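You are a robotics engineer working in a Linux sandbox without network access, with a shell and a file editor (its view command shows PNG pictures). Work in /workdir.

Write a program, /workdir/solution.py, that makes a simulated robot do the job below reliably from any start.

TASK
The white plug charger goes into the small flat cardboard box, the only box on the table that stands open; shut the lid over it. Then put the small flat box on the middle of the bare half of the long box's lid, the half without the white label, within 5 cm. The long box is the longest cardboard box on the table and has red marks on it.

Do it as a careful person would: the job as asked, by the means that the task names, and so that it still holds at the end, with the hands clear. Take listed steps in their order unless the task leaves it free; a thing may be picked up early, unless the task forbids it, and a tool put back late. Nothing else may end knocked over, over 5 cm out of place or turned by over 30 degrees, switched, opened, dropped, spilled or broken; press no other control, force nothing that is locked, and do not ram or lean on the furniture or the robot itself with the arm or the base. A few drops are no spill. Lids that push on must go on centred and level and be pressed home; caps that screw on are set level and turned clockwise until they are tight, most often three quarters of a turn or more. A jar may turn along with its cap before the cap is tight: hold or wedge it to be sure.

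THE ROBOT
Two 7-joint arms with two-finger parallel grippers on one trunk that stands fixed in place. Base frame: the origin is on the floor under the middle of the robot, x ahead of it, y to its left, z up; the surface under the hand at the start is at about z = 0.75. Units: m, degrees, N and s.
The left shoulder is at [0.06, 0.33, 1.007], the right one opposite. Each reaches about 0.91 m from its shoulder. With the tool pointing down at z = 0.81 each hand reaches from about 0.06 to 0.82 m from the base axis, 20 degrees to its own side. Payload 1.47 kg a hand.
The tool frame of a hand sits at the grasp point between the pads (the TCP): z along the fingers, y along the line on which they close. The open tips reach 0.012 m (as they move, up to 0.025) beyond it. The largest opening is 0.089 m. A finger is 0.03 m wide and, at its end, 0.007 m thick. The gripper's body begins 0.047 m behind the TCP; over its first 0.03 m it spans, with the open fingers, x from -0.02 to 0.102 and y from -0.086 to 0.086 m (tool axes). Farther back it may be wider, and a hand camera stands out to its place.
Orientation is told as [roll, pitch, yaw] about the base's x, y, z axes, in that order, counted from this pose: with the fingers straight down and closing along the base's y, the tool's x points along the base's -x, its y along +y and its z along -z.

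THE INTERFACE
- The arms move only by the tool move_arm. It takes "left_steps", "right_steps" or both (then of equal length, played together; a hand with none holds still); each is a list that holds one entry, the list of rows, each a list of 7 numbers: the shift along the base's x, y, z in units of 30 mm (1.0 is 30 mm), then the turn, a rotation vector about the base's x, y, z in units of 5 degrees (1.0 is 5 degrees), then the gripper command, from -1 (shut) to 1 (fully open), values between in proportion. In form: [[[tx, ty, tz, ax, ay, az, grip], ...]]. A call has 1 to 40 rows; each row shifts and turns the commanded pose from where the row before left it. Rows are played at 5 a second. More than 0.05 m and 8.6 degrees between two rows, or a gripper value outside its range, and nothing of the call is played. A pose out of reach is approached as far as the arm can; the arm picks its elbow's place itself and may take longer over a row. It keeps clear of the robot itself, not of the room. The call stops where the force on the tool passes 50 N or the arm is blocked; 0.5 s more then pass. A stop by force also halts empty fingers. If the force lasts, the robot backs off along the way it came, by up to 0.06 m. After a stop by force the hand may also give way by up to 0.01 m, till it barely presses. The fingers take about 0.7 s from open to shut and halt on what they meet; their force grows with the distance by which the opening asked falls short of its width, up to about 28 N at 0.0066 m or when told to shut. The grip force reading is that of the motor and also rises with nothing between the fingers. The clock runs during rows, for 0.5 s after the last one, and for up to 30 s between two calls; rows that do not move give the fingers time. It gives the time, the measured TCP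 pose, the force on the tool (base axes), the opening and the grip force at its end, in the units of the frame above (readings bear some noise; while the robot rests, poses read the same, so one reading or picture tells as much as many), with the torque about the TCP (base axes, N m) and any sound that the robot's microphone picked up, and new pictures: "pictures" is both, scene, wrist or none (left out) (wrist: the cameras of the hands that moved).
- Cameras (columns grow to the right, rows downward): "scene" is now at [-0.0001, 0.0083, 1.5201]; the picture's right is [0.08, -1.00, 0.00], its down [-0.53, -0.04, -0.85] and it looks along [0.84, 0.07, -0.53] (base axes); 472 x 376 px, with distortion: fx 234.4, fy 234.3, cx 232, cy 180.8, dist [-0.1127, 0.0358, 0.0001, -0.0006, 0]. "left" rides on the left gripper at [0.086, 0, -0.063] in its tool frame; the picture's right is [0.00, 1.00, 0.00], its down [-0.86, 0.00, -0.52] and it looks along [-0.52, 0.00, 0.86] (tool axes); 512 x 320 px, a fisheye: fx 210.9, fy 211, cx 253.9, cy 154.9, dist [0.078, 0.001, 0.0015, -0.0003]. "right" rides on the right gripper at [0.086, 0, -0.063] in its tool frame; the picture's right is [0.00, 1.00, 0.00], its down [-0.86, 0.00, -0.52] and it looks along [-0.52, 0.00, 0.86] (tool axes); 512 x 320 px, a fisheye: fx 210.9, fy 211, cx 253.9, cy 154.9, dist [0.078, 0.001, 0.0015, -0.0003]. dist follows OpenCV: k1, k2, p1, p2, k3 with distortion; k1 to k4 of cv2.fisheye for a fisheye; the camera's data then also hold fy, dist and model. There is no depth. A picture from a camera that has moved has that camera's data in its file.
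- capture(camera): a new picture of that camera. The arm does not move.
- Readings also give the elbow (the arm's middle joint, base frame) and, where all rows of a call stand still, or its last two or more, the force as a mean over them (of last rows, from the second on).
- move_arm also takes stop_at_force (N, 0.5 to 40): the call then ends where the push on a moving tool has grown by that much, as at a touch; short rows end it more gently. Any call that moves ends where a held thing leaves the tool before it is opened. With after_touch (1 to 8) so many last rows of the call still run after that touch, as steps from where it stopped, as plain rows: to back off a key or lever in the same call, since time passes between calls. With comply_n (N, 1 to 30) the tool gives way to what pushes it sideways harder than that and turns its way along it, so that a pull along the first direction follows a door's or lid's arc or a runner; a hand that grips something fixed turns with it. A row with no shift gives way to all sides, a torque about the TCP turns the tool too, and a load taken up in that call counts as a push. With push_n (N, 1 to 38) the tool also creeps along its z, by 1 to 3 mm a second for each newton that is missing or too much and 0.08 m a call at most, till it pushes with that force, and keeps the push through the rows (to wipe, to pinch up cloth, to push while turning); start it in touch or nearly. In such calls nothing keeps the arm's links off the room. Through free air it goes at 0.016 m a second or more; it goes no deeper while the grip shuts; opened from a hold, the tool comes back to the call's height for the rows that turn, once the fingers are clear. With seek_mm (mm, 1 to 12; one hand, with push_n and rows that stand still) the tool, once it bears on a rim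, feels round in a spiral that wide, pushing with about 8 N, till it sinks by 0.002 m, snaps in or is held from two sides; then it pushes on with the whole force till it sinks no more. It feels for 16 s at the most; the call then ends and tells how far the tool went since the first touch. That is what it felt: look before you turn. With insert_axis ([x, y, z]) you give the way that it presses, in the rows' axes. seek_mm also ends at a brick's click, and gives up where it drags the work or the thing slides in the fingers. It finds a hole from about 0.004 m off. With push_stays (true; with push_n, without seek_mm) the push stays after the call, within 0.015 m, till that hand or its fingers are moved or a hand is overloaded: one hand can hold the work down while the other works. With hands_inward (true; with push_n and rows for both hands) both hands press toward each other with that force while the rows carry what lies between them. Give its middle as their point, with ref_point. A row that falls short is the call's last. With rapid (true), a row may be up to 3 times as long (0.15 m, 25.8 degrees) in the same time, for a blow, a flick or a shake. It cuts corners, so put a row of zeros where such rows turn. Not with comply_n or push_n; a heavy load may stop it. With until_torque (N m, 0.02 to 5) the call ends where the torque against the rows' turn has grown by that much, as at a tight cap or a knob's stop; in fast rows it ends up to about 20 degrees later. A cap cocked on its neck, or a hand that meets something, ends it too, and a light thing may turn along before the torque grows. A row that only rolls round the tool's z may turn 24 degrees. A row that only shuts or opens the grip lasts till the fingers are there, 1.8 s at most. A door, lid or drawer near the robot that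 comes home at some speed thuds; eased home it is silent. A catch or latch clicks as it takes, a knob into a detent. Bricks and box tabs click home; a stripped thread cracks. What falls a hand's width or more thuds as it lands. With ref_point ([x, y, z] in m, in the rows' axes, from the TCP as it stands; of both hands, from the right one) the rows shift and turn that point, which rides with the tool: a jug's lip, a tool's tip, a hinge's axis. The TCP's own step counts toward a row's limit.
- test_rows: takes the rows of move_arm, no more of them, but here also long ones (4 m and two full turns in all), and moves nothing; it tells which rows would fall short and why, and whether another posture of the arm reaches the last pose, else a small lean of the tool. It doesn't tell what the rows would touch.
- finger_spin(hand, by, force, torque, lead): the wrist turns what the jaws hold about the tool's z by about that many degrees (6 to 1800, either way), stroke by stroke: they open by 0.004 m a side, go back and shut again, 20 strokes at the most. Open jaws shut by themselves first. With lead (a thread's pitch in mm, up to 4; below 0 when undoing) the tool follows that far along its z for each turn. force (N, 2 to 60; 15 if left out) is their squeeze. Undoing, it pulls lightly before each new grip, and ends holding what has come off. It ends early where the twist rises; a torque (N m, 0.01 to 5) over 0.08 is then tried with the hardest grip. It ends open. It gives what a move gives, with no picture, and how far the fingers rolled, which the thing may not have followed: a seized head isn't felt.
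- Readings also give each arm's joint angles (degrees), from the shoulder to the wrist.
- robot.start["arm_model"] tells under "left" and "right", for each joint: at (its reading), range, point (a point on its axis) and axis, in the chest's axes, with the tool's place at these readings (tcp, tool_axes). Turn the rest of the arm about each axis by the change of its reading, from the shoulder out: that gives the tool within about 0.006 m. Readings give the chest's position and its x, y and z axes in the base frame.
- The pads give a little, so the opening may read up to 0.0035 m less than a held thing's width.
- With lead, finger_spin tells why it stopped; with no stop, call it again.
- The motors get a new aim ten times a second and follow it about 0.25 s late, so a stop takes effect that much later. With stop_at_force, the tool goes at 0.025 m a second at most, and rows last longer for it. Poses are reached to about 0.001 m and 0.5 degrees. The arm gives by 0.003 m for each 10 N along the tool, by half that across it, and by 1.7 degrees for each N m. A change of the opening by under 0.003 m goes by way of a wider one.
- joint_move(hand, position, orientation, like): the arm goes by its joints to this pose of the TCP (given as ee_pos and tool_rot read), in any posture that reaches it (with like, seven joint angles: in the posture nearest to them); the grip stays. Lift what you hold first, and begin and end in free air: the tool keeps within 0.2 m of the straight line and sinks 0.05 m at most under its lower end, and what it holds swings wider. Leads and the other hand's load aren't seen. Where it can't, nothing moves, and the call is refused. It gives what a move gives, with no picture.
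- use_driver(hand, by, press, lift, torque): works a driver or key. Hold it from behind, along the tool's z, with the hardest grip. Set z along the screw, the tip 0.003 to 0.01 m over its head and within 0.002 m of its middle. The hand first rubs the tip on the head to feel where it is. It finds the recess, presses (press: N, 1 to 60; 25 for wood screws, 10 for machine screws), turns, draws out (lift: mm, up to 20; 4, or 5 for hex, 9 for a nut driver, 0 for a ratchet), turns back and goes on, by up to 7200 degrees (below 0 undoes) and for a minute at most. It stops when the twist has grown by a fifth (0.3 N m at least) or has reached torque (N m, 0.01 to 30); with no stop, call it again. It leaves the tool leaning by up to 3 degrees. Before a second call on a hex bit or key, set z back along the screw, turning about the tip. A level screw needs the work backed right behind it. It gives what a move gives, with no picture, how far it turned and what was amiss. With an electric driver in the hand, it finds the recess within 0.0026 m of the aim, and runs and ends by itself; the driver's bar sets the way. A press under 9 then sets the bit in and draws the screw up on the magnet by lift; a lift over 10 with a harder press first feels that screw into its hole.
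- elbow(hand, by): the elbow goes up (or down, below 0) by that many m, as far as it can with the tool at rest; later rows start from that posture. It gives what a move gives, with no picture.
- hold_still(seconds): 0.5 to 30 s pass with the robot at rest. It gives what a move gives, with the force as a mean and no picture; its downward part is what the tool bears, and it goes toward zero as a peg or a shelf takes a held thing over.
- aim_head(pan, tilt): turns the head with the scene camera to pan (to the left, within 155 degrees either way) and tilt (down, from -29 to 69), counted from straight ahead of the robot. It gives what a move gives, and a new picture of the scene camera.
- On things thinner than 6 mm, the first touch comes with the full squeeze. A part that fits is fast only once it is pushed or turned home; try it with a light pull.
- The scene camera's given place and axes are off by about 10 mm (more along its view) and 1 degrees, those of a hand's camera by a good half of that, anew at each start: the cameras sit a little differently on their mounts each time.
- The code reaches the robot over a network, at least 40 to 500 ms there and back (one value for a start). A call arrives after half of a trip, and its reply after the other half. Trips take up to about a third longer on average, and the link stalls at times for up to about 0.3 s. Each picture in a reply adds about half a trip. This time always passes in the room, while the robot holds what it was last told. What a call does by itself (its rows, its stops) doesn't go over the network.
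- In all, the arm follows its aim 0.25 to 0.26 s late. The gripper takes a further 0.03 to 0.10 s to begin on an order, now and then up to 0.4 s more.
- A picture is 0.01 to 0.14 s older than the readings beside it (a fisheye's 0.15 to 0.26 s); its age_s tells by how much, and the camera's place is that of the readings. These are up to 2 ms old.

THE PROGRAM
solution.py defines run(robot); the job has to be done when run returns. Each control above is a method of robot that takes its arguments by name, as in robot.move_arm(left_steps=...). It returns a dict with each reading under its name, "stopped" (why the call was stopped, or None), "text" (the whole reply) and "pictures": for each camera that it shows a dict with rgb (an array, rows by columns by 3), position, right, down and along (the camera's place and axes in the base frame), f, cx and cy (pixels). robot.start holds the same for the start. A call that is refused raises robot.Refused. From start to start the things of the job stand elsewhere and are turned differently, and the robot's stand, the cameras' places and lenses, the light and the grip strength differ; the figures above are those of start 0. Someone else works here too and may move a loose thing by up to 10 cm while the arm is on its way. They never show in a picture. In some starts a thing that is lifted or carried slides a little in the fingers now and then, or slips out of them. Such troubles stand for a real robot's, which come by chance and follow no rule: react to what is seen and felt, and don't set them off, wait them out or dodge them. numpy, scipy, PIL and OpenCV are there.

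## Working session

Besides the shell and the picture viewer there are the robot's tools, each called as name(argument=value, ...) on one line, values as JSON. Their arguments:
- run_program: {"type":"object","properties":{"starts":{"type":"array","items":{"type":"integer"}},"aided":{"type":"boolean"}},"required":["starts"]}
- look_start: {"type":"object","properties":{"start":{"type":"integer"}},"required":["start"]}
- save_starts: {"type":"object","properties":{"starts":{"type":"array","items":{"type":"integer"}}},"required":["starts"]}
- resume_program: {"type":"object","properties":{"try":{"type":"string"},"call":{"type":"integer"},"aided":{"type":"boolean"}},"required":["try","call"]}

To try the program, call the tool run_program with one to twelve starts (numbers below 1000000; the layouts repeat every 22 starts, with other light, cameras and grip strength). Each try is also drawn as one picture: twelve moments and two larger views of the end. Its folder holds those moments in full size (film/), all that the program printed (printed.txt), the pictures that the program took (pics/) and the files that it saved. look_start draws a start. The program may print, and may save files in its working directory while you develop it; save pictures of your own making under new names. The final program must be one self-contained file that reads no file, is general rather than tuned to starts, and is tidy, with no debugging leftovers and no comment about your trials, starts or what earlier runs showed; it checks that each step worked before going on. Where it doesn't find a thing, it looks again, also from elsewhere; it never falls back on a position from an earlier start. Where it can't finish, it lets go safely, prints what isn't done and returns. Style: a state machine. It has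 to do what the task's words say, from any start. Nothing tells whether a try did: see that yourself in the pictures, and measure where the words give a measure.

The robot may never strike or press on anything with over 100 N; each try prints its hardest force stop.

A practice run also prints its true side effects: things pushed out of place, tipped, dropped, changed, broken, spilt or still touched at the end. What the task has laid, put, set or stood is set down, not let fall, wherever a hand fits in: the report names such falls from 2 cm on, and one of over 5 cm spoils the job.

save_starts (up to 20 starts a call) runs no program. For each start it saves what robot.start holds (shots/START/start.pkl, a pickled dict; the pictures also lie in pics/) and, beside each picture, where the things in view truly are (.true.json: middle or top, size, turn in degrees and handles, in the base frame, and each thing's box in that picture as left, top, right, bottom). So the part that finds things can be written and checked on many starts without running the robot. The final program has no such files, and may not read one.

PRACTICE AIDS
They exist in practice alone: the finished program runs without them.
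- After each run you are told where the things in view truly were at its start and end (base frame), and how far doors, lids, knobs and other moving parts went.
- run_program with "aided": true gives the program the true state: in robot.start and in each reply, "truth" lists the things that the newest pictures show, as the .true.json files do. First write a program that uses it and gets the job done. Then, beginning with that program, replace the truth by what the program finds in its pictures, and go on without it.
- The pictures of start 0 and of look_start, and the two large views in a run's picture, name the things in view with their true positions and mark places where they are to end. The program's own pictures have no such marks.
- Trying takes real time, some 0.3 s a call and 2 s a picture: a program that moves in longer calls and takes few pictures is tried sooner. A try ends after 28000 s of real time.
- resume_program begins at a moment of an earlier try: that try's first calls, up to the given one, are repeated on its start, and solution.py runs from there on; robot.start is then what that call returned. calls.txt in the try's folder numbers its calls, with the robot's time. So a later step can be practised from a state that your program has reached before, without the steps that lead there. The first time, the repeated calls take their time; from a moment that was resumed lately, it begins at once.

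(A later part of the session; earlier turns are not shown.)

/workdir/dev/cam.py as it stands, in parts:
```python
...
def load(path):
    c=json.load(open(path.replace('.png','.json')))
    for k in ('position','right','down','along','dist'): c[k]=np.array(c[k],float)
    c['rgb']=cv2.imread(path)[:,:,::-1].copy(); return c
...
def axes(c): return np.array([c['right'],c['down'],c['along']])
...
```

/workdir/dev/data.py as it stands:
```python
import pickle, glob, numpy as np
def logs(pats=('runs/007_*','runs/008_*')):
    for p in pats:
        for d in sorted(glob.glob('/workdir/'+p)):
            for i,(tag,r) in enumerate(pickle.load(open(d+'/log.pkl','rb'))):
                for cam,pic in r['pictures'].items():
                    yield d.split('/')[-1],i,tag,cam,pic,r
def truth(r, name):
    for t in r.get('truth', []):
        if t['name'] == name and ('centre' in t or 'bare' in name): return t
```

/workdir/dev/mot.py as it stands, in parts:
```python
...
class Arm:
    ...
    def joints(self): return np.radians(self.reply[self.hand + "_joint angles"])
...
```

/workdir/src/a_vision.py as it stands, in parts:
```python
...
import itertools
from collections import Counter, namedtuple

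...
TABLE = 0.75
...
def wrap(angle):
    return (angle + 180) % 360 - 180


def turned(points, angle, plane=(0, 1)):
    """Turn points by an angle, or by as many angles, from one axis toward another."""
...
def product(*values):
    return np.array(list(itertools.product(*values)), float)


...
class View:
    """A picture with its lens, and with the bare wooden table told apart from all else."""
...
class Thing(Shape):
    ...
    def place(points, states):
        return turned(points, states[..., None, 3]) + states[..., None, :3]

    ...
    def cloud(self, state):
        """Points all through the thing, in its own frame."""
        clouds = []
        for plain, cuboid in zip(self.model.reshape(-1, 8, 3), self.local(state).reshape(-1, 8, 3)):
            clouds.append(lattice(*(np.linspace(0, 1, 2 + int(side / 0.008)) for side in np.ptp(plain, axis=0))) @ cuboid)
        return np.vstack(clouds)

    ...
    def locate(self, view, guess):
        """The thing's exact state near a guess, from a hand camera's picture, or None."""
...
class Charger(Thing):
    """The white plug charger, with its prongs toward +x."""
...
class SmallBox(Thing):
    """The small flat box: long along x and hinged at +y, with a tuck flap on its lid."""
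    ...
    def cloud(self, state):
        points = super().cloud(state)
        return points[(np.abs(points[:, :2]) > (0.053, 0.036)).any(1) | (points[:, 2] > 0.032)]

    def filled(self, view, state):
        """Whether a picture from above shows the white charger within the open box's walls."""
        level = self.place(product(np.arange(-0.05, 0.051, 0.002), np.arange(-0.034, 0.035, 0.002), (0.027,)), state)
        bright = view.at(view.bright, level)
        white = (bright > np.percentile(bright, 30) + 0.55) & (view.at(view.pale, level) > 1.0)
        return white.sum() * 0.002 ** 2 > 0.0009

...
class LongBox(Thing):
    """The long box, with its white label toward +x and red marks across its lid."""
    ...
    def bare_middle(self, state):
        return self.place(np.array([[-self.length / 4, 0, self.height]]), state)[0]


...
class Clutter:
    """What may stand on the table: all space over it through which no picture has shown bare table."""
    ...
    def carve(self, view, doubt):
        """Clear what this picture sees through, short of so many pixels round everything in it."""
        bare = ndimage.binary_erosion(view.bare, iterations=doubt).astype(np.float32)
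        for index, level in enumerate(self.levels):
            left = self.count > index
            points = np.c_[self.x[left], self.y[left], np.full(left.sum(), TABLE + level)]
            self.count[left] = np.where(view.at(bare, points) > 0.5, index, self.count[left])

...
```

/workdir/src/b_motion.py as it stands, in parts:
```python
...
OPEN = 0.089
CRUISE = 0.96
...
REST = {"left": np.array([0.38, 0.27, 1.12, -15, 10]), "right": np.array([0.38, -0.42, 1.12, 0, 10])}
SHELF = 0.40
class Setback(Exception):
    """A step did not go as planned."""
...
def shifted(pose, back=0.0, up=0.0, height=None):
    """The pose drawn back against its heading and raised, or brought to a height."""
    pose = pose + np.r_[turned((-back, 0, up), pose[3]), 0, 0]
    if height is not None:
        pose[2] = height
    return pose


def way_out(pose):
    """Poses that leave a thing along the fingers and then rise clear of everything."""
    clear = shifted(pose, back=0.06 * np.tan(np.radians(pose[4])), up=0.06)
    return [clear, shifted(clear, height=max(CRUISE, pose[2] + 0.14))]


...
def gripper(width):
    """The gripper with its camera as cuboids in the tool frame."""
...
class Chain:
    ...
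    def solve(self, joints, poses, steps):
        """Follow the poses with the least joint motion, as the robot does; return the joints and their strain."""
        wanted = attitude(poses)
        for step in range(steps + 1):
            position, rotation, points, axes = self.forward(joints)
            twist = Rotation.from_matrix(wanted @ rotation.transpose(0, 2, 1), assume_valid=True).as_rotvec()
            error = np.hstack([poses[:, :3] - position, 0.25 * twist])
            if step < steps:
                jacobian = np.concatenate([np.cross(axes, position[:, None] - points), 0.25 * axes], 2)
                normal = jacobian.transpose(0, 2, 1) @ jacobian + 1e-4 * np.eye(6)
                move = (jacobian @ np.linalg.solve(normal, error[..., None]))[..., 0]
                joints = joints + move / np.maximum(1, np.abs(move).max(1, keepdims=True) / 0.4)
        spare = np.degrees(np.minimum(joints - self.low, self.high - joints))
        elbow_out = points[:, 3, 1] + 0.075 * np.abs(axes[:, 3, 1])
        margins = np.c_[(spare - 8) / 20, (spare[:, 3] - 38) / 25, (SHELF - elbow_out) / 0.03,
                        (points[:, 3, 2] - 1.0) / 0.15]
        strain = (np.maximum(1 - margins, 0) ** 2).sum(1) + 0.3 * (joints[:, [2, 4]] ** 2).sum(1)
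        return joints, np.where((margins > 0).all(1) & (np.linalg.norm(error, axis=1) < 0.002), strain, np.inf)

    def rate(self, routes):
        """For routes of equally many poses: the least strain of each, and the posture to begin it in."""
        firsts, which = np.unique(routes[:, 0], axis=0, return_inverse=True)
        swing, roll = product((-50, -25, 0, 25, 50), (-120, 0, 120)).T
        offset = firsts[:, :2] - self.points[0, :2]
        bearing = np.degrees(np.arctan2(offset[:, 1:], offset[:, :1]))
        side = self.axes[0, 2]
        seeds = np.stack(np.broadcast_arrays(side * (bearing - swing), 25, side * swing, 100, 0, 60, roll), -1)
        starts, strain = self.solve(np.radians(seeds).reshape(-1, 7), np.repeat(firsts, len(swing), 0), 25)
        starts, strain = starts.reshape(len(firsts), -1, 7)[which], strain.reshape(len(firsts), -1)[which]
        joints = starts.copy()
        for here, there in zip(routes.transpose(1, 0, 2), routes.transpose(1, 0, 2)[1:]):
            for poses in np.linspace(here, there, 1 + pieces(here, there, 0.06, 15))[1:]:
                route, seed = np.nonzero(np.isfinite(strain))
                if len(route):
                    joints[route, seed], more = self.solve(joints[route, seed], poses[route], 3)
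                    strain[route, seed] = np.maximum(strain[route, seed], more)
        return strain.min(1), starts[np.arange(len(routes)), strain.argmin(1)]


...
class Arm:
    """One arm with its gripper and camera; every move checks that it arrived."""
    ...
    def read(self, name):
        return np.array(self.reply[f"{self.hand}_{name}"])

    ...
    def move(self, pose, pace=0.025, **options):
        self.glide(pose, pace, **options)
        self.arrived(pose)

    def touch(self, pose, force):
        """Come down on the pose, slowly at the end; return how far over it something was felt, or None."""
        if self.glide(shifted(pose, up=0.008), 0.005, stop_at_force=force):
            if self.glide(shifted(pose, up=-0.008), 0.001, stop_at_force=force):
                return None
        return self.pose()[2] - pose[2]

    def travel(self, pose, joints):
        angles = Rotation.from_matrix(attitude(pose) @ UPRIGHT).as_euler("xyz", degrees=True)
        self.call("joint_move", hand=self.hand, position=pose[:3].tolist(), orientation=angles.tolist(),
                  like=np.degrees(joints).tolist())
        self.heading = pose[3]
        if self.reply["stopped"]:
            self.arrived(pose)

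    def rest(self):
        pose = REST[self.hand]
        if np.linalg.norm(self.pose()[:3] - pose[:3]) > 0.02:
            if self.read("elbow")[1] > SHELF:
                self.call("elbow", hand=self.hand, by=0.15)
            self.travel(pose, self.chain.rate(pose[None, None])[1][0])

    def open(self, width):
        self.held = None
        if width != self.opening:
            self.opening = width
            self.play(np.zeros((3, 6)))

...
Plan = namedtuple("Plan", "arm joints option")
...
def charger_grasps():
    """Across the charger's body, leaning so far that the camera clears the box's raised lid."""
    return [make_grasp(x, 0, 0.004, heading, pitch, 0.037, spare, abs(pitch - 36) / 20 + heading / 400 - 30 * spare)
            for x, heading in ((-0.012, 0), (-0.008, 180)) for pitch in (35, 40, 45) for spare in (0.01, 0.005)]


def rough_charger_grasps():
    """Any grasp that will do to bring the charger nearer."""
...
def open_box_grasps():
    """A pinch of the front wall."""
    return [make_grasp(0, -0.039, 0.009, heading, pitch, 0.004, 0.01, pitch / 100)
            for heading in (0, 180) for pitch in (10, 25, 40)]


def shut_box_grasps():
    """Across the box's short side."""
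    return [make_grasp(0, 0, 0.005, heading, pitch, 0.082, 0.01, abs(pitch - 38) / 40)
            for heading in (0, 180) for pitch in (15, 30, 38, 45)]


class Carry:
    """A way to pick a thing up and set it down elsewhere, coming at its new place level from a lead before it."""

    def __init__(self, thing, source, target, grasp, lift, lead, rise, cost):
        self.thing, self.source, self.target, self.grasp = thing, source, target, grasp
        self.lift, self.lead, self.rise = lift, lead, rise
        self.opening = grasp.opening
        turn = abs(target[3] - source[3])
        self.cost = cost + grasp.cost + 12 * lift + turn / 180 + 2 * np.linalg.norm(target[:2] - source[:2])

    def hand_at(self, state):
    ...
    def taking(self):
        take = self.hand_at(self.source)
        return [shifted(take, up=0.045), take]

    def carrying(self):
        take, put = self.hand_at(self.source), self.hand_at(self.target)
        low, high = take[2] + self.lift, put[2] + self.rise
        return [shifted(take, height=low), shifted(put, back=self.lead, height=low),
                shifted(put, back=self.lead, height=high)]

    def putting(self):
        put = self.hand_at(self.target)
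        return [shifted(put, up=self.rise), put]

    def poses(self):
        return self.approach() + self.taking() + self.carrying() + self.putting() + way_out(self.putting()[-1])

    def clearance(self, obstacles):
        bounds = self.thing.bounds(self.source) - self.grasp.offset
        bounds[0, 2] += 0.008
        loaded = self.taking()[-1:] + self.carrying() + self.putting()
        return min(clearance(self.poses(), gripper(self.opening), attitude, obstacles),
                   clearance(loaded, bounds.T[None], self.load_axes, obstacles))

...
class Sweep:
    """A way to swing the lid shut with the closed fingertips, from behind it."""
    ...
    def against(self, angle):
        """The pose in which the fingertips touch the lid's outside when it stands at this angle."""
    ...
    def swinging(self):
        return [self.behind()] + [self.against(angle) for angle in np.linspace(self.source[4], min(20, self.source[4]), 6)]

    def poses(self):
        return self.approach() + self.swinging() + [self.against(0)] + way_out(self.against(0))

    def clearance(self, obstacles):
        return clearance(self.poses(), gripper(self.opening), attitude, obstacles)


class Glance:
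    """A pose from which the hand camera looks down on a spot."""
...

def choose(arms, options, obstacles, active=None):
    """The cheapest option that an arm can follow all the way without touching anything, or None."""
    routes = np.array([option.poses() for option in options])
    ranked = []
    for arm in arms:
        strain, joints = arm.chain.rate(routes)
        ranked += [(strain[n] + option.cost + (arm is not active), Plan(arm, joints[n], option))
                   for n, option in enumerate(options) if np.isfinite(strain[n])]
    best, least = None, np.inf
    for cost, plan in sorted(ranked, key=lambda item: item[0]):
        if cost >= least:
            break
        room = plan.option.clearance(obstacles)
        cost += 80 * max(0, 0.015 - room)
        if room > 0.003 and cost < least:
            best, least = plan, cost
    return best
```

```bash
cd /workdir; sed -i 's/, assume_valid=True//' src/b_motion.py
sed -i 's/^from collections import Counter, namedtuple/from collections import Counter, namedtuple\nfrom enum import Enum, auto/' src/a_vision.py
cat >> src/a_vision.py <<'E'


CHARGER, BOX, STAND = Charger(), SmallBox(), LongBox()
E
cat > src/c_job.py <<'E'


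# ---------------------------------------------------------------- the job

LIFTS = (0.02, 0.045, 0.065, 0.135)
BOX_SPOTS = ((0.56, 0.0), (0.5, -0.08), (0.48, 0.06), (0.62, 0.06))
CHARGER_SPOTS = ((0.55, -0.3), (0.48, -0.4), (0.45, -0.25), (0.62, -0.2))
LOOKOUTS = product((0.5, 0.78), (0.15, -0.15, -0.45))
ATTEMPTS = 8


class State(Enum):
    SURVEY = auto()
    FIND_BOX = auto()
    FIND_CHARGER = auto()
    PACK = auto()
    FETCH_CHARGER = auto()
    MOVE_BOX = auto()
    SHUT = auto()
    FIND_STAND = auto()
    STACK = auto()
    CHECK = auto()
    DONE = auto()
    GIVE_UP = auto()


class Job:
    """The state machine: each state is the method of its name, and returns the next state."""

    def __init__(self, robot):
        self.robot = robot
        self.arms = [Arm(robot, hand) for hand in REST]
        self.active = None
        self.overview = self.clutter = None
        self.known = {}
        self.trail = []
        self.packed = self.closed = self.stacked = False
        self.visits = Counter()

    def run(self):
        state = State.SURVEY
        while state not in (State.DONE, State.GIVE_UP):
            self.visits[state] += 1
            if self.visits[state] > ATTEMPTS * (3 if state is State.FIND_BOX else 1):
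                break
            try:
                state = getattr(self, state.name.lower())()
            except Setback as setback:
                print(f"{state.name}: {setback}")
                self.let_go()
                state = State.SURVEY
        self.report()

    def report(self):
        steps = (("the charger is not in the small box", self.packed), ("the lid is not shut", self.closed),
                 ("the small box is not on the long box", self.stacked))
        undone = [words for words, done in steps if not done]
        print("Not done: " + "; ".join(undone) + "." if undone else "The job is done.")

    # states

    def survey(self):
        """Take both arms out of the way and look over the table with the head camera."""
        for arm in self.arms:
            arm.rest()
        self.active = None
        pan = -5 + 4 * ((self.visits[State.SURVEY] % 3) - 1)
        self.overview = View(self.robot.aim_head(pan=pan, tilt=48)["pictures"]["scene"])
        self.clutter = Clutter()
        self.clutter.carve(self.overview, doubt=6)
        self.known = {}
        return State.FIND_BOX

    def find_box(self):
        view = self.find(BOX, lid=0 if self.closed else 95)
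        lid = self.known[BOX][4]
        if lid > 80:
            self.packed, self.closed = BOX.filled(view, self.known[BOX]), False
        if not self.packed:
            return State.FIND_CHARGER if lid > 80 else State.GIVE_UP
        self.closed = self.closed and lid < 15
        return State.FIND_STAND if self.closed else State.SHUT

    def find_charger(self):
        self.find(CHARGER)
        return State.PACK

    def pack(self):
        """Lay the charger crosswise into the box, coming in over the front wall."""
        box, charger = self.known[BOX], self.known[CHARGER]
        options = []
        for grasp in charger_grasps():
            target = np.r_[box[:2], box[2] + BOX.floor, box[3] + 90 - grasp.heading, 0]
            options += carries(CHARGER, charger, [target], [grasp], lead=0.09, rise=0.045)
        plan = self.plan(options, without=CHARGER)
        if plan is None:
            pick_ups = carries(CHARGER, charger, [charger], charger_grasps())
            awkward_box = self.plan(pick_ups, without=CHARGER) and not self.box_is_handy()
            return State.MOVE_BOX if awkward_box else State.FETCH_CHARGER
        self.carry(plan, receiver=BOX)
        del self.known[CHARGER]
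        return State.FIND_BOX

    def fetch_charger(self):
        """Bring the charger to where it can be grasped for packing."""
        source = self.known[CHARGER]
        targets = [np.array([*spot, TABLE, yaw, 0]) for spot in CHARGER_SPOTS for yaw in (0, 45, 90, 180, 225, 270)]
        self.relocate(CHARGER, carries(CHARGER, source, targets, rough_charger_grasps(), most_turn=100))
        return State.FIND_CHARGER

    def move_box(self):
        """Bring the box to where both hands can work on it."""
        yaws, grasps = ((0, 180), shut_box_grasps()) if self.closed else ((0, -30), open_box_grasps())
        source = self.known[BOX]
        targets = [np.array([*spot, TABLE, yaw, source[4]]) for spot in BOX_SPOTS for yaw in yaws]
        self.relocate(BOX, carries(BOX, source, targets, grasps))
        return State.FIND_BOX

    def shut(self):
        """Swing the lid down and press it home."""
        options = [Sweep(self.known[BOX], heading, pitch) for heading in range(0, 360, 30) for pitch in (0, 15, 30)]
        plan = self.plan(options, without=BOX)
        if plan is None:
            return State.MOVE_BOX
        arm, sweep = plan.arm, plan.option
        self.approach(plan)
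        for pose in sweep.swinging():
            arm.move(pose, 0.004, stop_at_force=8)
        home = sweep.against(0)
        height = arm.touch(home, 7)
        self.leave(arm)
        self.closed = height is not None and height < 0.003
        self.known[BOX][4] = 0
        return State.FIND_BOX

    def find_stand(self):
        self.find(STAND)
        return State.STACK

    def stack(self):
        """Set the shut box on the bare half of the long box's lid."""
        stand = self.known[STAND]
        targets = [np.r_[STAND.bare_middle(stand), stand[3] + yaw, 0] for yaw in range(0, 360, 90)]
        plan = self.plan(carries(BOX, self.known[BOX], targets, shut_box_grasps(), lead=0.16, rise=0.02), without=BOX)
        if plan is None:
            return State.MOVE_BOX
        self.carry(plan)
        return State.CHECK

    def check(self):
        self.active.look()
        self.active.rest()
        self.stacked = True
        return State.DONE

    # looking

    def find(self, thing, lid=0):
        """Find a thing's exact state with a hand camera, and return the picture that shows it."""
        last = self.known.pop(thing, None)
        guesses = thing.guesses(self.overview, lid) if last is None else [last]
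        if last is None and self.visits[State.SURVEY] > 2:
            guesses += [np.array([*spot, TABLE, 0, lid]) for spot in LOOKOUTS]
        for guess in guesses:
            for arm in self.vantages(guess):
                view = self.look(arm)
                state = thing.locate(view, guess)
                if state is not None and np.linalg.norm(state[:2] - view.position[:2]) < 0.13 + 0.12 * (thing is STAND):
                    self.known[thing] = state
                    return view
                guess = guess if state is None else state
        raise Setback(f"the {thing.name} was not found")

    def vantages(self, spot):
        """Bring a hand camera over a spot, from one side after another."""
        if self.active and np.linalg.norm(self.active.pose()[:2] - spot[:2]) < 0.1:
            yield self.active
        used = []
        for _ in range(2):
            headings = [heading for heading in range(-120, 121, 20) if all(abs(heading - h) > 50 for h in used)]
            plan = self.plan([Glance(spot, heading, pitch, back, cost) for heading in headings
                              for pitch, back, cost in ((31, 0.06, 0), (42, 0.08, 1), (48, 0.14, 3))])
            if plan:
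                used.append(plan.option.pose[3])
                self.engage(plan)
                yield plan.arm

    def look(self, arm):
        view = arm.look()
        self.clutter.carve(view, doubt=2)
        return view

    def confirm(self, arm, thing):
        """Look at a known thing again, and return the small correction to its state."""
        before = self.known[thing]
        state = thing.locate(self.look(arm), before)
        if state is None:
            raise Setback(f"the {thing.name} is no longer in sight")
        change = state - before
        change[3] = wrap(change[3])
        if np.linalg.norm(change[:2]) > 0.015 or abs(change[3]) > 8 or abs(change[4]) > 15:
            raise Setback(f"the {thing.name} has moved")
        self.known[thing] = before + change
        return change

    def box_is_handy(self):
        box = self.known[BOX]
        return np.linalg.norm(BOX_SPOTS - box[:2], axis=1).min() < 0.02 and abs(wrap(box[3] + 15)) < 25

    # handling

    def plan(self, options, without=None):
        clouds = [thing.place(thing.cloud(state), state) for thing, state in self.known.items() if thing is not without]
        return choose(self.arms, options, cKDTree(np.vstack(clouds + [self.clutter.cloud(self.known)])), self.active)

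    def engage(self, plan):
        """Rest the other arm and bring this one to the plan's first pose."""
        if self.active not in (None, plan.arm):
            self.active.rest()
        self.active = plan.arm
        plan.arm.travel(plan.option.poses()[0], plan.joints)
        plan.arm.open(OPEN)

    def approach(self, plan):
        """Near the plan's thing, looking at it afresh from each pose on the way."""
        arm, way = plan.arm, plan.option
        self.engage(plan)
        for index in range(len(way.approach())):
            if index:
                arm.move(way.approach()[index])
            way.source = way.source + self.confirm(arm, way.thing)
            arm.open(way.opening)

    def carry(self, plan, receiver=None):
        arm, way = plan.arm, plan.option
        self.approach(plan)
        above, take = way.taking()
        arm.move(above)
        arm.move(take, 0.005, stop_at_force=5)
        arm.grasp(way.grasp.widths)
        self.trail = [take]
        for pose in way.carrying():
            arm.move(pose, 0.018)
            self.trail.append(pose)
        if receiver:
            way.target = way.target + self.confirm(arm, receiver) * (1, 1, 0, 1, 0)
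        above, put = way.putting()
        arm.move(above, 0.005, stop_at_force=5)
        self.trail.append(above)
        height = arm.touch(put, 4)
        if height is None or height > 0.018:
            raise Setback(f"the {way.thing.name} did not come to rest at the height expected")
        arm.open(way.opening)
        self.known[way.thing] = way.target
        self.leave(arm)

    def relocate(self, thing, options):
        plan = self.plan(options, without=thing)
        if plan is None:
            raise Setback(f"no hand can reach the {thing.name}")
        self.carry(plan)

    @staticmethod
    def leave(arm):
        for pose in way_out(arm.pose()):
            arm.move(pose)

    def let_go(self):
        """After a setback: put back what is still held, free the fingers and rise clear of the table."""
        arm = self.active
        if arm is None:
            return
        with suppress(Setback):
            if arm.held and self.trail:
                for pose in self.trail[:0:-1]:
                    arm.move(pose, 0.018)
                arm.touch(self.trail[0], 4)
        self.trail, arm.held = [], None
        with suppress(Setback):
            arm.open(max(arm.opening, min(OPEN, arm.read("grip_width") + 0.012)))
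            if arm.pose()[2] < CRUISE - 0.01:
                self.leave(arm)


def carries(thing, source, targets, grasps, lead=0.0, rise=0.02, most_turn=270):
    """All ways to bring a thing to one of the targets, turning it either way round."""
    options = []
    for target, grasp, lift, round_trip in itertools.product(targets, grasps, LIFTS, (-360, 0, 360)):
        turn = wrap(target[3] - source[3]) + round_trip
        if abs(turn) <= most_turn:
            goal = np.r_[target[:3], source[3] + turn, target[4]]
            options.append(Carry(thing, source, goal, grasp, lift, lead, max(rise, lift * (lead == 0)), 0))
    return options


def run(robot):
    Job(robot).run()
E
sed -i 's/^from enum import/from contextlib import suppress\nfrom enum import/' src/a_vision.py
cat > dev/hook.py <<'E'


# ---- dev hook
import pickle as _pk, time as _tm
class _Proxy:
    def __init__(s, robot): s.r = robot; s.start = robot.start; s.Refused = robot.Refused; s.n = 0; s.log = []; s.last = robot.start
    def __getattr__(s, name):
        def f(**kw):
            out = getattr(s.r, name)(**kw); s.n += 1; s.last = out; s.log.append((s.n, name, kw, out))
            extra = [l for l in out['text'].split('\n') if 'heard' in l or 'lean' in l]
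            if out['stopped'] or extra: print('   call', s.n, name, out['stopped'], extra)
            return out
        return f
def run(robot):
    p = _Proxy(robot); job = Job(p); np.set_printoptions(precision=4, suppress=True, linewidth=200)
    def wrapm(obj, name, show):
        g = getattr(obj, name)
        def f(*a, **k):
            t = _tm.process_time(); o = g(*a, **k); show(a, o, _tm.process_time() - t); return o
        setattr(obj, name, f)
    for st in State:
        if hasattr(job, st.name.lower()):
            wrapm(job, st.name.lower(), lambda a, o, t, st=st: print(st.name, '->', o.name, 'call', p.n, 't %.0f' % p.last['time'], 'cpu %.1f' % t))
    names = {CHARGER: 'plug charger', BOX: 'small flat box', STAND: 'long box'}
    for th in names:
        def show(a, o, t, th=th):
            T = [x for x in p.last.get('truth', []) if x['name'] == names[th] and 'centre' in x]
            e = '' if not T or o is None else 'err %.1f %.1f %.1f' % (*(1000 * (o[:2] - T[0]['centre'][:2])), wrap(o[3] - T[0]['yaw'] - 90 * (th is STAND)))
            print('   see', p.n, th.name, o, e)
        wrapm(th, 'locate', show)
    def showplan(a, o, t):
        if isinstance(a[0][0], Glance): return
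        w = o and o.option
        print('   plan', len(a[0]), '%.1fs' % t, o and (o.arm.hand, (w.grasp[1:4], w.lift, w.target.round(2).tolist()) if isinstance(w, Carry) else (w.heading, w.pitch), np.degrees(o.joints).round().tolist()))
    wrapm(job, 'plan', showplan)
    for arm in job.arms:
        wrapm(arm, 'touch', lambda a, o, t, arm=arm: print('   touch', p.n, o, arm.read('ft_force')))
        wrapm(arm, 'grasp', lambda a, o, t, arm=arm: print('   grasp', p.n, arm.read('grip_width'), arm.read('finger_force')))
    try: job.run()
    finally: _pk.dump((p.log, {a.hand: a.camera_offset for a in job.arms}), open('log.pkl', 'wb'))
E
cat > dev/build.sh <<'E'
#!/bin/bash
cd /workdir; cat src/a_vision.py src/b_motion.py src/c_job.py > dev/sol.py
if [ "$1" = final ]; then cp dev/sol.py solution.py; else cat dev/sol.py dev/hook.py > solution.py; fi
python3 -c "import sys; sys.path.insert(0,'/workdir'); import solution"; wc -l dev/sol.py
E
chmod +x dev/build.sh; dev/build.sh
cat > dev/tplan.py <<'E'
import sys,time; sys.path.insert(0,'/workdir/dev')
from data import *; from sol import *
np.set_printoptions(precision=2,suppress=True,linewidth=200)
cal=pickle.load(open('/workdir/dev/cal.pkl','rb')); ALL=list(logs())
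class Rb: pass
for d in sorted({x[0] for x in ALL}):
    L=[x for x in ALL if x[0]==d]; rb=Rb(); rb.start=pickle.load(open('/workdir/shots/%d/start.pkl'%(int(d.split('start')[1])%22),'rb'))
    job=Job(rb); job.clutter=Clutter(); job.clutter.carve(View(L[0][4]),6)
    V={i:View(pic,cal[d,6 if cam=='right' else 9]) for _,i,tag,cam,pic,r in L if i in(3,6,12)}
    job.clutter.carve(V[3],2); job.clutter.carve(V[6],2)
    def T(i,n,dy=0,lid=0):
        t=truth([x for x in L if x[1]==i][0][5],n); return np.array([*t['centre'][:2],.75,t['yaw']+dy,lid])
    job.known={BOX:T(6,'small flat box',0,95),CHARGER:T(3,'plug charger')}; out=[d[4:]]
    def carry(plan,receiver=None):
        w=plan.option; job.known[w.thing]=w.target.copy(); job.active=plan.arm
        out.append('%s h%d p%d o%d l%d'%(plan.arm.hand[0],w.grasp.heading,w.grasp.pitch,w.opening*1000,w.lift*1000))
    job.carry=carry
    def step(n):
        t=time.time(); out.append('|'+n); o=getattr(job,n)(); out.append('%.0fs'%(time.time()-t)); return o
    try:
        for k in range(4):
            s=step('pack')
            if s is State.FIND_BOX: break
            step(s.name.lower())
        p=job.plan([Sweep(job.known[BOX],h,q) for h in range(0,360,30) for q in (0,15,30)],without=BOX); out.append('|shut %s'%(p and (p.arm.hand[0],p.option.heading,p.option.pitch),))
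        job.closed=True; job.known[BOX][4]=0; job.clutter.carve(V[12],2); job.known[STAND]=T(12,'long box',90)
        for k in range(2):
            s=step('stack')
            if s is State.CHECK: break
            step(s.name.lower())
    except Setback as e: out.append(str(e))
    print(*out)
E
python3 dev/tplan.py
```

```text
1093 dev/sol.py
start3 |pack 1s |move_box r h0 p10 o24 l20 5s |pack r h0 p35 o56 l20 1s |shut ('r', 60, 15) |stack 3s |move_box no hand can reach the small box
start7 |pack 0s |fetch_charger r h0 p10 o51 l20 21s |pack l h0 p35 o56 l135 1s |shut ('l', 270, 0) |stack l h180 p30 o89 l20 2s
start0 |pack 1s |move_box r h0 p25 o24 l20 1s |pack r h180 p35 o56 l135 1s |shut ('r', 60, 15) |stack l h0 p38 o89 l20 2s
start1 |pack l h180 p35 o56 l20 2s |shut ('l', 90, 0) |stack 2s |move_box no hand can reach the small box
start10 |pack 1s |move_box l h0 p10 o24 l135 6s |pack 1s |fetch_charger r h0 p45 o51 l20 13s |pack 1s |fetch_charger r h0 p45 o51 l20 19s |pack 1s |fetch_charger r h0 p45 o51 l20 19s |shut ('r', 90, 0) |stack l h0 p38 o89 l20 2s
start2 |pack r h0 p35 o56 l20 1s |shut ('r', 90, 15) |stack 2s |move_box no hand can reach the small box
start29 |pack 0s |fetch_charger r h0 p10 o51 l20 20s |pack l h0 p35 o56 l135 1s |shut ('l', 270, 0) |stack l h180 p30 o89 l20 2s
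start4 |pack 0s |move_box l h180 p10 o24 l65 6s |pack 0s |fetch_charger l h90 p45 o76 l20 20s |pack r h0 p35 o56 l65 1s |shut ('r', 90, 0) |stack 1s |move_box no hand can reach the small box
start5 |pack r h180 p35 o56 l135 1s |shut ('r', 90, 0) |stack l h180 p38 o89 l20 2s
start6 |pack 0s |fetch_charger r h270 p10 o76 l20 20s |pack r h0 p35 o56 l20 1s |shut ('r', 90, 0) |stack 1s |move_box no hand can reach the small box
start8 |pack r h0 p45 o47 l45 1s |shut ('r', 90, 0) |stack l h0 p38 o89 l20 3s
start9 |pack r h0 p35 o56 l20 1s |shut ('r', 270, 0) |stack 2s |move_box no hand can reach the small box
```

```bash
cd /workdir; wc -l src/*.py; cat > dev/why.py <<'E'
from sol import *
def why_ik(arm, route):
    c=arm.chain; out=[]
    for n in range(1,len(route)+1):
        s,q=c.rate(np.array(route)[None,:n])
        if not np.isfinite(s[0]): return 'fails at key %d %s'%(n-1,np.round(route[n-1],2).tolist())+(' from q0 %s'%np.degrees(q0).round().tolist() if n>1 else '')
        q0=q[0]
    return 'ok %.1f %s'%(s[0],np.degrees(q0).round().tolist())
def why_clear(job,way,without):
    cl={th.name:th.place(th.cloud(st),st) for th,st in job.known.items() if th is not without}; cl['clutter']=job.clutter.cloud(job.known); P=way.poses(); out=[]
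    for k,c in cl.items():
        t=cKDTree(c); r=[clearance(P[i:i+2],gripper(way.opening),attitude,t) for i in range(len(P)-1)]
        out.append('%s %.0f@%d/%.0f'%(k,min(r)*1000,np.argmin(r)+1,way.clearance(t)*1000))
    return out
E
cat > /tmp/p.py <<'E'
s=open('/workdir/dev/tplan.py').read()
a=s.index('    try:\n'); 
s=s[:a]+'''    from why import *
    if d[9:] not in sys.argv[1:]: continue
    print(d, job.known[BOX], job.known[CHARGER])
    box,ch=job.known[BOX],job.known[CHARGER]
    for g in charger_grasps()[::6]:
        w=carries(CHARGER,ch,[np.r_[box[:2],.753,box[3]+90-g.heading,0]],[g],lead=.09,rise=.045,most_turn=180)[1]
        print(' pack',g.heading,why_ik(job.arms[1],w.poses()),why_clear(job,w,CHARGER))
    job.closed=True; job.known[BOX][4]=0; job.clutter.carve(V[12],2); st=job.known[STAND]=T(12,'long box',90); del job.known[CHARGER]
    for g in shut_box_grasps()[2::4]:
        w=carries(BOX,box,[np.r_[STAND.bare_middle(st),st[3]+g.heading,0]],[g],lead=.16,rise=.02,most_turn=180)[0]
        print(' stack',g.heading,why_ik(job.arms[0],w.poses()),why_clear(job,w,BOX))
'''
open('/workdir/dev/twhy.py','w').write(s)
E
python3 /tmp/p.py; cd dev; python3 twhy.py 1 6 7 9 10
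```

```text
  389 src/a_vision.py
  407 src/b_motion.py
  297 src/c_job.py
 1093 total
007_start7 [  0.65   0.1    0.75 179.    95.  ] [ 0.6  -0.33  0.75 14.    0.  ]
 pack 0 fails at key 0 [0.52, -0.35, 0.96, 14.0, 35.0] ['small box 0@5/0', 'clutter 48@7/48']
 pack 180 fails at key 0 [0.66, -0.32, 0.96, 194.0, 35.0] ['small box 0@5/0', 'clutter 47@5/47']
 stack 0 fails at key 0 [0.72, 0.09, 0.96, 179.0, 38.0] ['long box 8@8/8', 'clutter 35@8/23']
 stack 180 ok 0.8 [99.0, 8.0, -74.0, 130.0, -30.0, 15.0, 53.0] ['long box 8@8/8', 'clutter 35@8/22']
008_start1 [ 0.54  0.09  0.75  4.   95.  ] [  0.72  -0.1    0.75 180.     0.  ]
 pack 0 fails at key 0 [0.81, -0.1, 0.96, 180.0, 35.0] ['small box 7@8/7', 'clutter 0@3/0']
 pack 180 ok 0.3 [71.0, 25.0, -51.0, 111.0, 10.0, 21.0, 19.0] ['small box 7@8/7', 'clutter 28@8/28']
 stack 0 ok 2.6 [-43.0, -54.0, 78.0, 140.0, 55.0, 32.0, 5.0] ['long box 8@8/8', 'clutter 0@3/0']
 stack 180 fails at key 0 [0.61, 0.09, 0.96, 184.0, 38.0] ['long box 8@8/8', 'clutter 0@3/0']
008_start10 [  0.52  -0.2    0.75 -90.    95.  ] [ 0.8  -0.28  0.75 57.    0.  ]
 pack 0 fails at key 5 [0.42, -0.2, 0.83, 0.0, 35.0] from q0 [-25.0, 38.0, 21.0, 75.0, 23.0, 56.0, -78.0] ['small box 0@5/0', 'clutter 24@5/24']
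 pack 180 fails at key 0 [0.84, -0.23, 0.96, 237.0, 35.0] ['small box 0@5/0', 'clutter 10@5/10']
 stack 0 ok 0.4 [-13.0, 38.0, 62.0, 102.0, -5.0, 33.0, -51.0] ['long box 8@8/8', 'clutter 30@8/23']
 stack 180 fails at key 0 [0.52, -0.27, 0.96, 90.0, 38.0] ['long box 8@8/8', 'clutter 30@8/22']
008_start6 [ 0.47 -0.11  0.75  2.   95.  ] [ 0.76 -0.25  0.75 97.    0.  ]
 pack 0 fails at key 0 [0.77, -0.33, 0.96, 97.0, 35.0] ['small box 7@8/7', 'clutter 19@3/19']
 pack 180 fails at key 0 [0.75, -0.19, 0.96, 277.0, 35.0] ['small box 7@8/7', 'clutter 27@8/27']
 stack 0 ok 0.8 [137.0, 53.0, -88.0, 118.0, 32.0, 40.0, 41.0] ['long box 8@8/8', 'clutter 0@3/0']
 stack 180 fails at key 0 [0.54, -0.11, 0.96, 182.0, 38.0] ['long box 8@8/8', 'clutter 0@3/0']
008_start9 [ 0.51 -0.07  0.75  0.   95.  ] [ 0.55 -0.37  0.75 51.    0.  ]
 pack 0 ok 0.8 [-25.0, -8.0, -2.0, 133.0, 43.0, 55.0, -103.0] ['small box 7@8/7', 'clutter 8@3/8']
 pack 180 fails at key 5 [0.51, -0.15, 0.83, 90.0, 35.0] from q0 [15.0, 34.0, -6.0, 72.0, -19.0, 100.0, 140.0] ['small box 7@8/7', 'clutter 22@3/22']
 stack 0 ok 0.5 [104.0, 7.0, -51.0, 123.0, -44.0, 38.0, 86.0] ['long box 8@8/8', 'clutter 0@3/0']
 stack 180 fails at key 0 [0.58, -0.07, 0.96, 180.0, 38.0] ['long box 8@8/8', 'clutter 0@3/0']
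```

```bash
cd /workdir; python3 - <<'E'
s=open('src/b_motion.py').read()
s=s.replace("(spare[:, 3] - 38) / 25","(np.degrees(joints[:, 3]) - 35) / 25")
open('src/b_motion.py','w').write(s)
E
dev/build.sh; cd dev; python3 twhy.py 7 10; python3 - <<'E'
import pickle,numpy as np
from data import *
for d,i,tag,cam,pic,r in logs():
    if i in (3,6,9) and d[-1] in '479': print(d,tag,cam,r[cam+'_ee_pos'],r[cam+'_joint angles'],r[cam+'_elbow'])
r=pickle.load(open('/workdir/runs/008_start1/log.pkl','rb'))[12][1]
for t in r['truth']:
    if 'size' in t: print(t['name'],t.get('centre'),t['size'],t['yaw'])
E
```

```text
1093 dev/sol.py
007_start7 [  0.65   0.1    0.75 179.    95.  ] [ 0.6  -0.33  0.75 14.    0.  ]
 pack 0 fails at key 5 [0.65, 0.2, 0.83, -91.0, 35.0] from q0 [-51.0, -24.0, 47.0, 145.0, 62.0, 30.0, -66.0] ['small box 0@5/0', 'clutter 48@7/48']
 pack 180 fails at key 0 [0.66, -0.32, 0.96, 194.0, 35.0] ['small box 0@5/0', 'clutter 47@5/47']
 stack 0 fails at key 0 [0.72, 0.09, 0.96, 179.0, 38.0] ['long box 8@8/8', 'clutter 35@8/23']
 stack 180 ok 0.6 [99.0, 8.0, -74.0, 130.0, -30.0, 15.0, 53.0] ['long box 8@8/8', 'clutter 35@8/22']
008_start10 [  0.52  -0.2    0.75 -90.    95.  ] [ 0.8  -0.28  0.75 57.    0.  ]
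 pack 0 ok 2.0 [-47.0, 52.0, 59.0, 76.0, -14.0, 54.0, -59.0] ['small box 0@5/0', 'clutter 24@5/24']
 pack 180 fails at key 0 [0.84, -0.23, 0.96, 237.0, 35.0] ['small box 0@5/0', 'clutter 10@5/10']
 stack 0 ok 0.4 [-13.0, 38.0, 62.0, 102.0, -5.0, 33.0, -51.0] ['long box 8@8/8', 'clutter 30@8/23']
 stack 180 fails at key 0 [0.52, -0.27, 0.96, 90.0, 38.0] ['long box 8@8/8', 'clutter 30@8/22']
007_start7 charger right [0.5316, -0.3309, 0.9507] [-2.0, -14.3, 2.0, 148.0, 1.0, 15.4, -0.7] [0.0385, -0.3269, 1.3025]
007_start7 box right [0.5915, 0.0552, 0.9502] [34.4, 18.8, 1.6, 108.4, -0.9, 21.7, 0.7] [0.1784, -0.2471, 1.2679]
007_start7 box left [0.5831, 0.1214, 0.9503] [29.1, 2.7, -7.4, 129.7, 0.7, 16.8, -0.6] [0.1222, 0.305, 1.2971]
008_start29 charger right [0.5317, -0.3305, 0.9501] [-0.2, -14.3, 0.2, 148.2, 0.0, 15.1, 0.3] [0.0411, -0.3304, 1.3042]
008_start29 box right [0.591, 0.0552, 0.9502] [35.8, 18.8, 0.1, 108.5, -0.6, 21.7, 0.5] [0.1796, -0.2455, 1.2671]
008_start29 box left [0.5832, 0.1216, 0.95] [13.0, 2.7, 8.7, 130.0, -0.9, 16.3, 0.6] [0.1216, 0.3103, 1.2938]
008_start4 charger right [0.44, -0.3492, 0.95] [-36.1, -42.0, 37.6, 160.9, 49.2, 30.1, -34.7] [-0.0565, -0.2072, 1.2556]
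008_start4 box right [0.4499, -0.1047, 0.9501] [29.1, -18.7, 1.0, 152.1, 0.3, 15.5, 0.0] [0.0218, -0.3507, 1.2985]
008_start4 box left [0.4586, -0.0234, 0.9501] [38.1, -2.7, 3.4, 136.1, 0.2, 15.7, 0.1] [0.0869, 0.3052, 1.3027]
008_start9 charger right [0.4771, -0.3607, 0.9506] [-4.5, -26.0, 0.4, 157.8, 0.3, 17.1, -0.2] [-0.0204, -0.3217, 1.2945]
008_start9 box right [0.4492, -0.1051, 0.9501] [29.3, -18.9, 0.8, 152.3, 0.7, 15.5, -0.6] [0.019, -0.3506, 1.3]
008_start9 box left [0.4577, -0.0234, 0.95] [38.3, -2.8, 3.4, 136.5, 0.6, 15.2, -0.3] [0.0862, 0.3054, 1.3014]
plug charger [0.725, -0.1, 0.762] [0.062, 0.036, 0.024] 180.0
small flat box None [0.106, 0.072] 4.0
small flat box [0.544, 0.089, 0.767] [0.116, 0.082, 0.034] 4.0
bare front half of the long box lid None [0.096, 0.116] -95.0
long box [0.946, 0.157, 0.789] [0.101, 0.254, 0.079] -95.0
flat adapter box [0.937, 0.012, 0.774] [0.114, 0.192, 0.048] -92.0
small carton [0.999, 0.314, 0.789] [0.153, 0.078, 0.121] 11.0
gashed adapter box [0.935, -0.105, 0.774] [0.114, 0.192, 0.048] -92.0
```

```bash
cd /workdir; python3 - <<'E'
s=open('src/b_motion.py').read()
s=s.replace('''        margins = np.c_[(spare - 8) / 20, (np.degrees(joints[:, 3]) - 35) / 25, (SHELF - elbow_out) / 0.03,
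                        (points[:, 3, 2] - 1.0) / 0.15]
        strain = (np.maximum(1 - margins, 0) ** 2).sum(1) + 0.3 * (joints[:, [2, 4]] ** 2).sum(1)''','''        bend = np.degrees(joints[:, 3])
        margins = np.c_[(spare - 8) / 20, (bend - 35) / 25, (160 - bend) / 20, (SHELF - elbow_out) / 0.03,
                        (points[:, 3, 2] - 1.0) / 0.15]
        strain = (np.maximum(1 - margins, 0) ** 2).sum(1) + joints[:, [2, 4]] ** 2 @ (0.6, 0.2)''')
s=s.replace('''        swing, roll = product((-50, -25, 0, 25, 50), (-120, 0, 120)).T
''','''        swing = np.array([-50, -25, 0, 25, 50])
''').replace('''        side = self.axes[0, 2]
''','''        side, roll = self.axes[0, 2], 0.8 * wrap(bearing - firsts[:, 3:4])
''')
s=s.replace('''    def __init__(self, thing, source, target, grasp, lift, lead, rise, cost):
        self.thing, self.source, self.target, self.grasp = thing, source, target, grasp
        self.lift, self.lead, self.rise = lift, lead, rise
        self.opening = grasp.opening
        turn = abs(target[3] - source[3])
        self.cost = cost + grasp.cost + 12 * lift + turn / 180 + 2 * np.linalg.norm(target[:2] - source[:2])
''','''    def __init__(self, thing, source, target, grasp, lift, bow, lead, rise):
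        self.thing, self.source, self.target, self.grasp = thing, source, target, grasp
        self.lift, self.bow, self.lead, self.rise = lift, bow, lead, rise
        self.opening = grasp.opening
        turn, distance = abs(target[3] - source[3]), np.linalg.norm(target[:2] - source[:2])
        self.cost = grasp.cost + 30 * lift + 4 * abs(bow) + turn / 120 + 3 * distance
''').replace('''        low, high = take[2] + self.lift, put[2] + self.rise
        return [shifted(take, height=low), shifted(put, back=self.lead, height=low),
                shifted(put, back=self.lead, height=high)]
''','''        first, last = shifted(take, up=self.lift), shifted(put, back=self.lead, height=take[2] + self.lift)
        way = last[:2] - first[:2]
        aside = turned(way, 90) * self.bow / max(np.linalg.norm(way), 0.01)
        return [first, (first + last) / 2 + np.r_[aside, 0, 0, 0], last, shifted(last, height=put[2] + self.rise)]
''')
a=s.index('def choose')
s=s[:a]+'''def choose(arms, options, obstacles, active):
    """The cheapest option that an arm can follow all the way without touching anything, or None."""
    options = sorted(options, key=lambda option: option.cost)
    best, least = None, np.inf
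    for first in range(0, len(options), 150):
        batch = options[first:first + 150]
        if batch[0].cost + 1 >= least:
            break
        routes, ranked = np.array([option.poses() for option in batch]), []
        for arm in arms:
            ranked += [(strain + option.cost + (arm is not active) / 2, Plan(arm, joints, option))
                       for option, strain, joints in zip(batch, *arm.chain.rate(routes))]
        for cost, plan in sorted(ranked, key=lambda item: item[0]):
            if cost >= least:
                break
            room = plan.option.clearance(obstacles)
            cost += 80 * max(0, 0.015 - room)
            if room > 0.003 and cost < least:
                best, least = plan, cost
    return best
'''
open('src/b_motion.py','w').write(s)
s=open('src/c_job.py').read()
s=s.replace('''LIFTS = (0.02, 0.045, 0.065, 0.135)
''','''LIFTS_AND_BOWS = [*itertools.product((0.02, 0.05, 0.07), (0, -0.09, 0.09, -0.18, 0.18)), (0.135, 0)]
''').replace('''grasp, lift, round_trip in itertools.product(targets, grasps, LIFTS, (-360, 0, 360))''','''grasp, (lift, bow), round_trip in itertools.product(targets, grasps, LIFTS_AND_BOWS, (-360, 0, 360))''').replace("grasp, lift, lead, max(rise, lift * (lead == 0)), 0))","grasp, lift, bow, lead, rise if lead else lift))")
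s=s.replace("for yaw in (0, 45, 90, 180, 225, 270)]","for yaw in (20, 60, 200, 240)]")
open('src/c_job.py','w').write(s)
E
dev/build.sh
cat > dev/tcover.py <<'E'
import sys,time,pickle; sys.path.insert(0,'/workdir/dev')
from sol import *
np.set_printoptions(precision=2,suppress=True,linewidth=200)
class Rb: start=pickle.load(open('/workdir/shots/0/start.pkl','rb'))
LAY=[(.729,-.095,85,.839,-.347,135,.77,-.61),(.544,.089,4,.725,-.1,180,.75,-.434),(.655,-.026,5,.572,-.284,113,.76,-.48),(.55,.13,87,.729,-.067,79,.76,-.39),(.511,-.07,96,.51,-.353,-155,.6,-.49),(.541,-.142,178,.708,-.26,124,.74,-.365),(.475,-.111,2,.761,-.251,97,.75,-.42),(.648,.096,179,.602,-.331,14,.9,-.46),(.537,-.16,-95,.702,-.464,-29,.69,-.61),(.51,-.07,0,.547,-.366,51,.63,-.52),(.523,-.204,-90,.804,-.285,57,.75,-.63)]
def world(seed):
    rng=np.random.default_rng(seed); dx,dy=rng.choice([0,-.05]),rng.choice([0,.05])
    if seed<11: l=LAY[seed]; dx,dy=(0,0) if seed<2 else (-.05,.05)
    else:
        while True:
            l=(rng.uniform(.45,.74+dx),rng.uniform(-.25,.17),rng.integers(4)*90+rng.uniform(-12,12),rng.uniform(.47,.87),rng.uniform(-.52,-.03),rng.uniform(-180,180),rng.uniform(.55,.95),rng.uniform(-.65,-.35))
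            if np.hypot(l[0]-l[3],l[1]-l[4])>.14 and np.hypot(l[6]-l[3],l[7]-l[4])>.11 and np.hypot(l[6]-l[0],l[7]-l[1])>.16 and (l[3]<.78+dx or l[4]<-.23+dy): break
    job=Job(Rb); c=job.clutter=Clutter(); c.count[:]=0; P=np.dstack([c.x,c.y])
    for x,y,sx,sy,yaw,h in ((.937,.012,.114,.192,-92,6),(.935,-.105,.114,.192,-92,6),(.999,.314,.153,.121,11,8),(.946,.157,.101,.254,-95,8)):
        q=np.abs(turned(P-(x+dx,y+dy),-yaw)); c.count[(q<(sx/2+.004,sy/2+.004)).all(-1)]=h
    c.count[np.hypot(c.x-l[6],c.y-l[7])<.064]=7
    job.known={BOX:np.array([l[0],l[1],.75,l[2],95]),CHARGER:np.array([l[3],l[4],.75,l[5],0])}
    return job,np.array([.946+dx,.157+dy,.75,-5,0]),l
if __name__=='__main__':
  for seed in range(int(sys.argv[1]),int(sys.argv[2])):
    job,stand,l=world(seed); out=[seed]; t=time.time()
    def carry(plan,receiver=None):
        w=plan.option; job.known[w.thing]=w.target.copy(); job.active=plan.arm
        out.append('%s h%d p%d l%d b%d'%(plan.arm.hand[0],w.grasp.heading,w.grasp.pitch,w.lift*1000,w.bow*100))
    job.carry=carry
    def step(n):
        out.append('|'+n[:5]); return getattr(job,n)()
    try:
        for k in range(4):
            s=step('pack')
            if s is State.FIND_BOX: break
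            step(s.name.lower())
        else: raise Setback('loop')
        p=job.plan([Sweep(job.known[BOX],h,q) for h in range(0,360,30) for q in (0,15,30)],without=BOX); out.append('|%s'%(p and '%s%d/%d'%(p.arm.hand[0],p.option.heading,p.option.pitch),))
        job.closed=True; job.known[BOX][4]=0; job.known[STAND]=stand
        for k in range(3):
            s=step('stack')
            if s is State.CHECK: break
            step(s.name.lower())
        else: raise Setback('loop')
    except Setback as e: out.append('FAIL '+str(e)+str(np.array(l)))
    print(*out,'%.0fs'%(time.time()-t),flush=True)
E
cd dev; export OMP_NUM_THREADS=1 OPENBLAS_NUM_THREADS=1; (timeout 500 python3 tcover.py 0 18 > /tmp/c1.txt &  timeout 500 python3 tcover.py 18 36 > /tmp/c2.txt; wait); cat /tmp/c1.txt /tmp/c2.txt
```

```text
1098 dev/sol.py
0 |pack |move_ r h0 p25 l20 b0 |pack r h180 p35 l20 b0 |l270/0 |stack l h0 p38 l20 b0 3s
1 |pack l h180 p35 l20 b0 |l270/0 |stack l h0 p38 l135 b0 4s
2 |pack r h0 p35 l20 b0 |r90/15 |stack l h0 p30 l20 b0 3s
3 |pack |fetch r h270 p10 l20 b0 |pack |move_ r h0 p10 l20 b0 |pack r h0 p35 l20 b0 |l270/0 |stack l h0 p30 l20 b0 6s
4 |pack |move_ l h180 p10 l20 b0 |pack r h180 p35 l20 b0 |r90/0 |stack l h0 p30 l20 b0 3s
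5 |pack r h180 p35 l50 b-9 |r90/0 |stack l h180 p30 l20 b0 3s
6 |pack |fetch r h270 p10 l20 b0 |pack r h0 p35 l20 b0 |r90/0 |stack l h0 p30 l20 b0 3s
7 |pack |move_ l h180 p10 l20 b0 |pack r h0 p35 l20 b0 |r90/0 |stack l h0 p30 l20 b0 3s
8 |pack r h0 p35 l50 b0 |r90/0 |stack l h0 p30 l20 b0 3s
9 |pack r h0 p35 l20 b0 |r90/0 |stack l h0 p30 l20 b0 3s
10 |pack r h0 p35 l50 b18 |r90/0 |stack l h0 p30 l20 b0 3s
11 |pack r h0 p35 l20 b0 |r90/0 |stack l h0 p38 l20 b0 3s
12 |pack l h0 p35 l20 b0 |l270/0 |stack l h0 p30 l20 b0 3s
13 |pack r h180 p35 l20 b18 |l90/15 |stack l h0 p38 l20 b0 3s
14 |pack |move_ l h180 p10 l20 b0 |pack r h0 p35 l20 b0 |r90/0 |stack l h0 p30 l20 b0 4s
15 |pack r h180 p35 l20 b0 |l270/0 |stack l h0 p30 l20 b0 3s
16 |pack r h180 p35 l20 b0 |r90/0 |stack l h180 p38 l20 b0 3s
17 |pack r h0 p35 l50 b0 |r90/0 |stack l h0 p30 l20 b0 2s
18 |pack |move_ r h180 p10 l20 b0 |pack r h180 p35 l20 b0 |l270/0 |stack l h0 p30 l20 b0 4s
19 |pack |fetch r h270 p10 l20 b0 |pack r h0 p35 l20 b0 |l270/0 |stack l h0 p30 l20 b0 2s
20 |pack r h180 p35 l20 b0 |r90/0 |stack l h0 p38 l20 b0 2s
21 |pack |move_ r h0 p10 l20 b0 |pack r h180 p40 l20 b0 |l270/0 |stack l h0 p30 l20 b0 4s
22 |pack r h180 p35 l70 b18 |r90/0 |stack l h180 p38 l20 b0 3s
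23 |pack r h0 p35 l20 b0 |r90/0 |stack l h0 p38 l20 b-9 2s
24 |pack r h180 p35 l20 b0 |r90/0 |stack l h0 p38 l20 b0 2s
25 |pack r h180 p35 l20 b0 |r270/0 |stack l h180 p30 l20 b0 3s
26 |pack r h180 p35 l20 b0 |r270/0 |stack l h180 p38 l20 b0 2s
27 |pack |fetch r h90 p10 l20 b9 |pack r h0 p35 l50 b18 |r90/0 |stack l h180 p38 l20 b0 4s
28 |pack r h180 p35 l20 b9 |l90/15 |stack l h0 p30 l20 b0 2s
29 |pack l h0 p35 l70 b18 |l90/0 |stack l h180 p30 l20 b0 3s
30 |pack r h180 p35 l50 b-9 |r90/0 |stack l h180 p38 l20 b0 3s
31 |pack r h180 p35 l20 b0 |r90/0 |stack l h0 p30 l135 b0 5s
32 |pack |move_ l h180 p10 l20 b0 |pack r h0 p35 l20 b0 |r90/0 |stack l h0 p30 l20 b0 4s
33 |pack |move_ l h180 p10 l20 b0 |pack l h0 p35 l20 b0 |l270/0 |stack l h0 p30 l20 b0 8s
34 |pack l h180 p35 l135 b0 |l120/30 |stack l h180 p38 l20 b0 2s
35 |pack r h0 p35 l20 b0 |l270/0 |stack |move_ r h0 p38 l20 b0 |stack l h0 p38 l20 b0 4s
```

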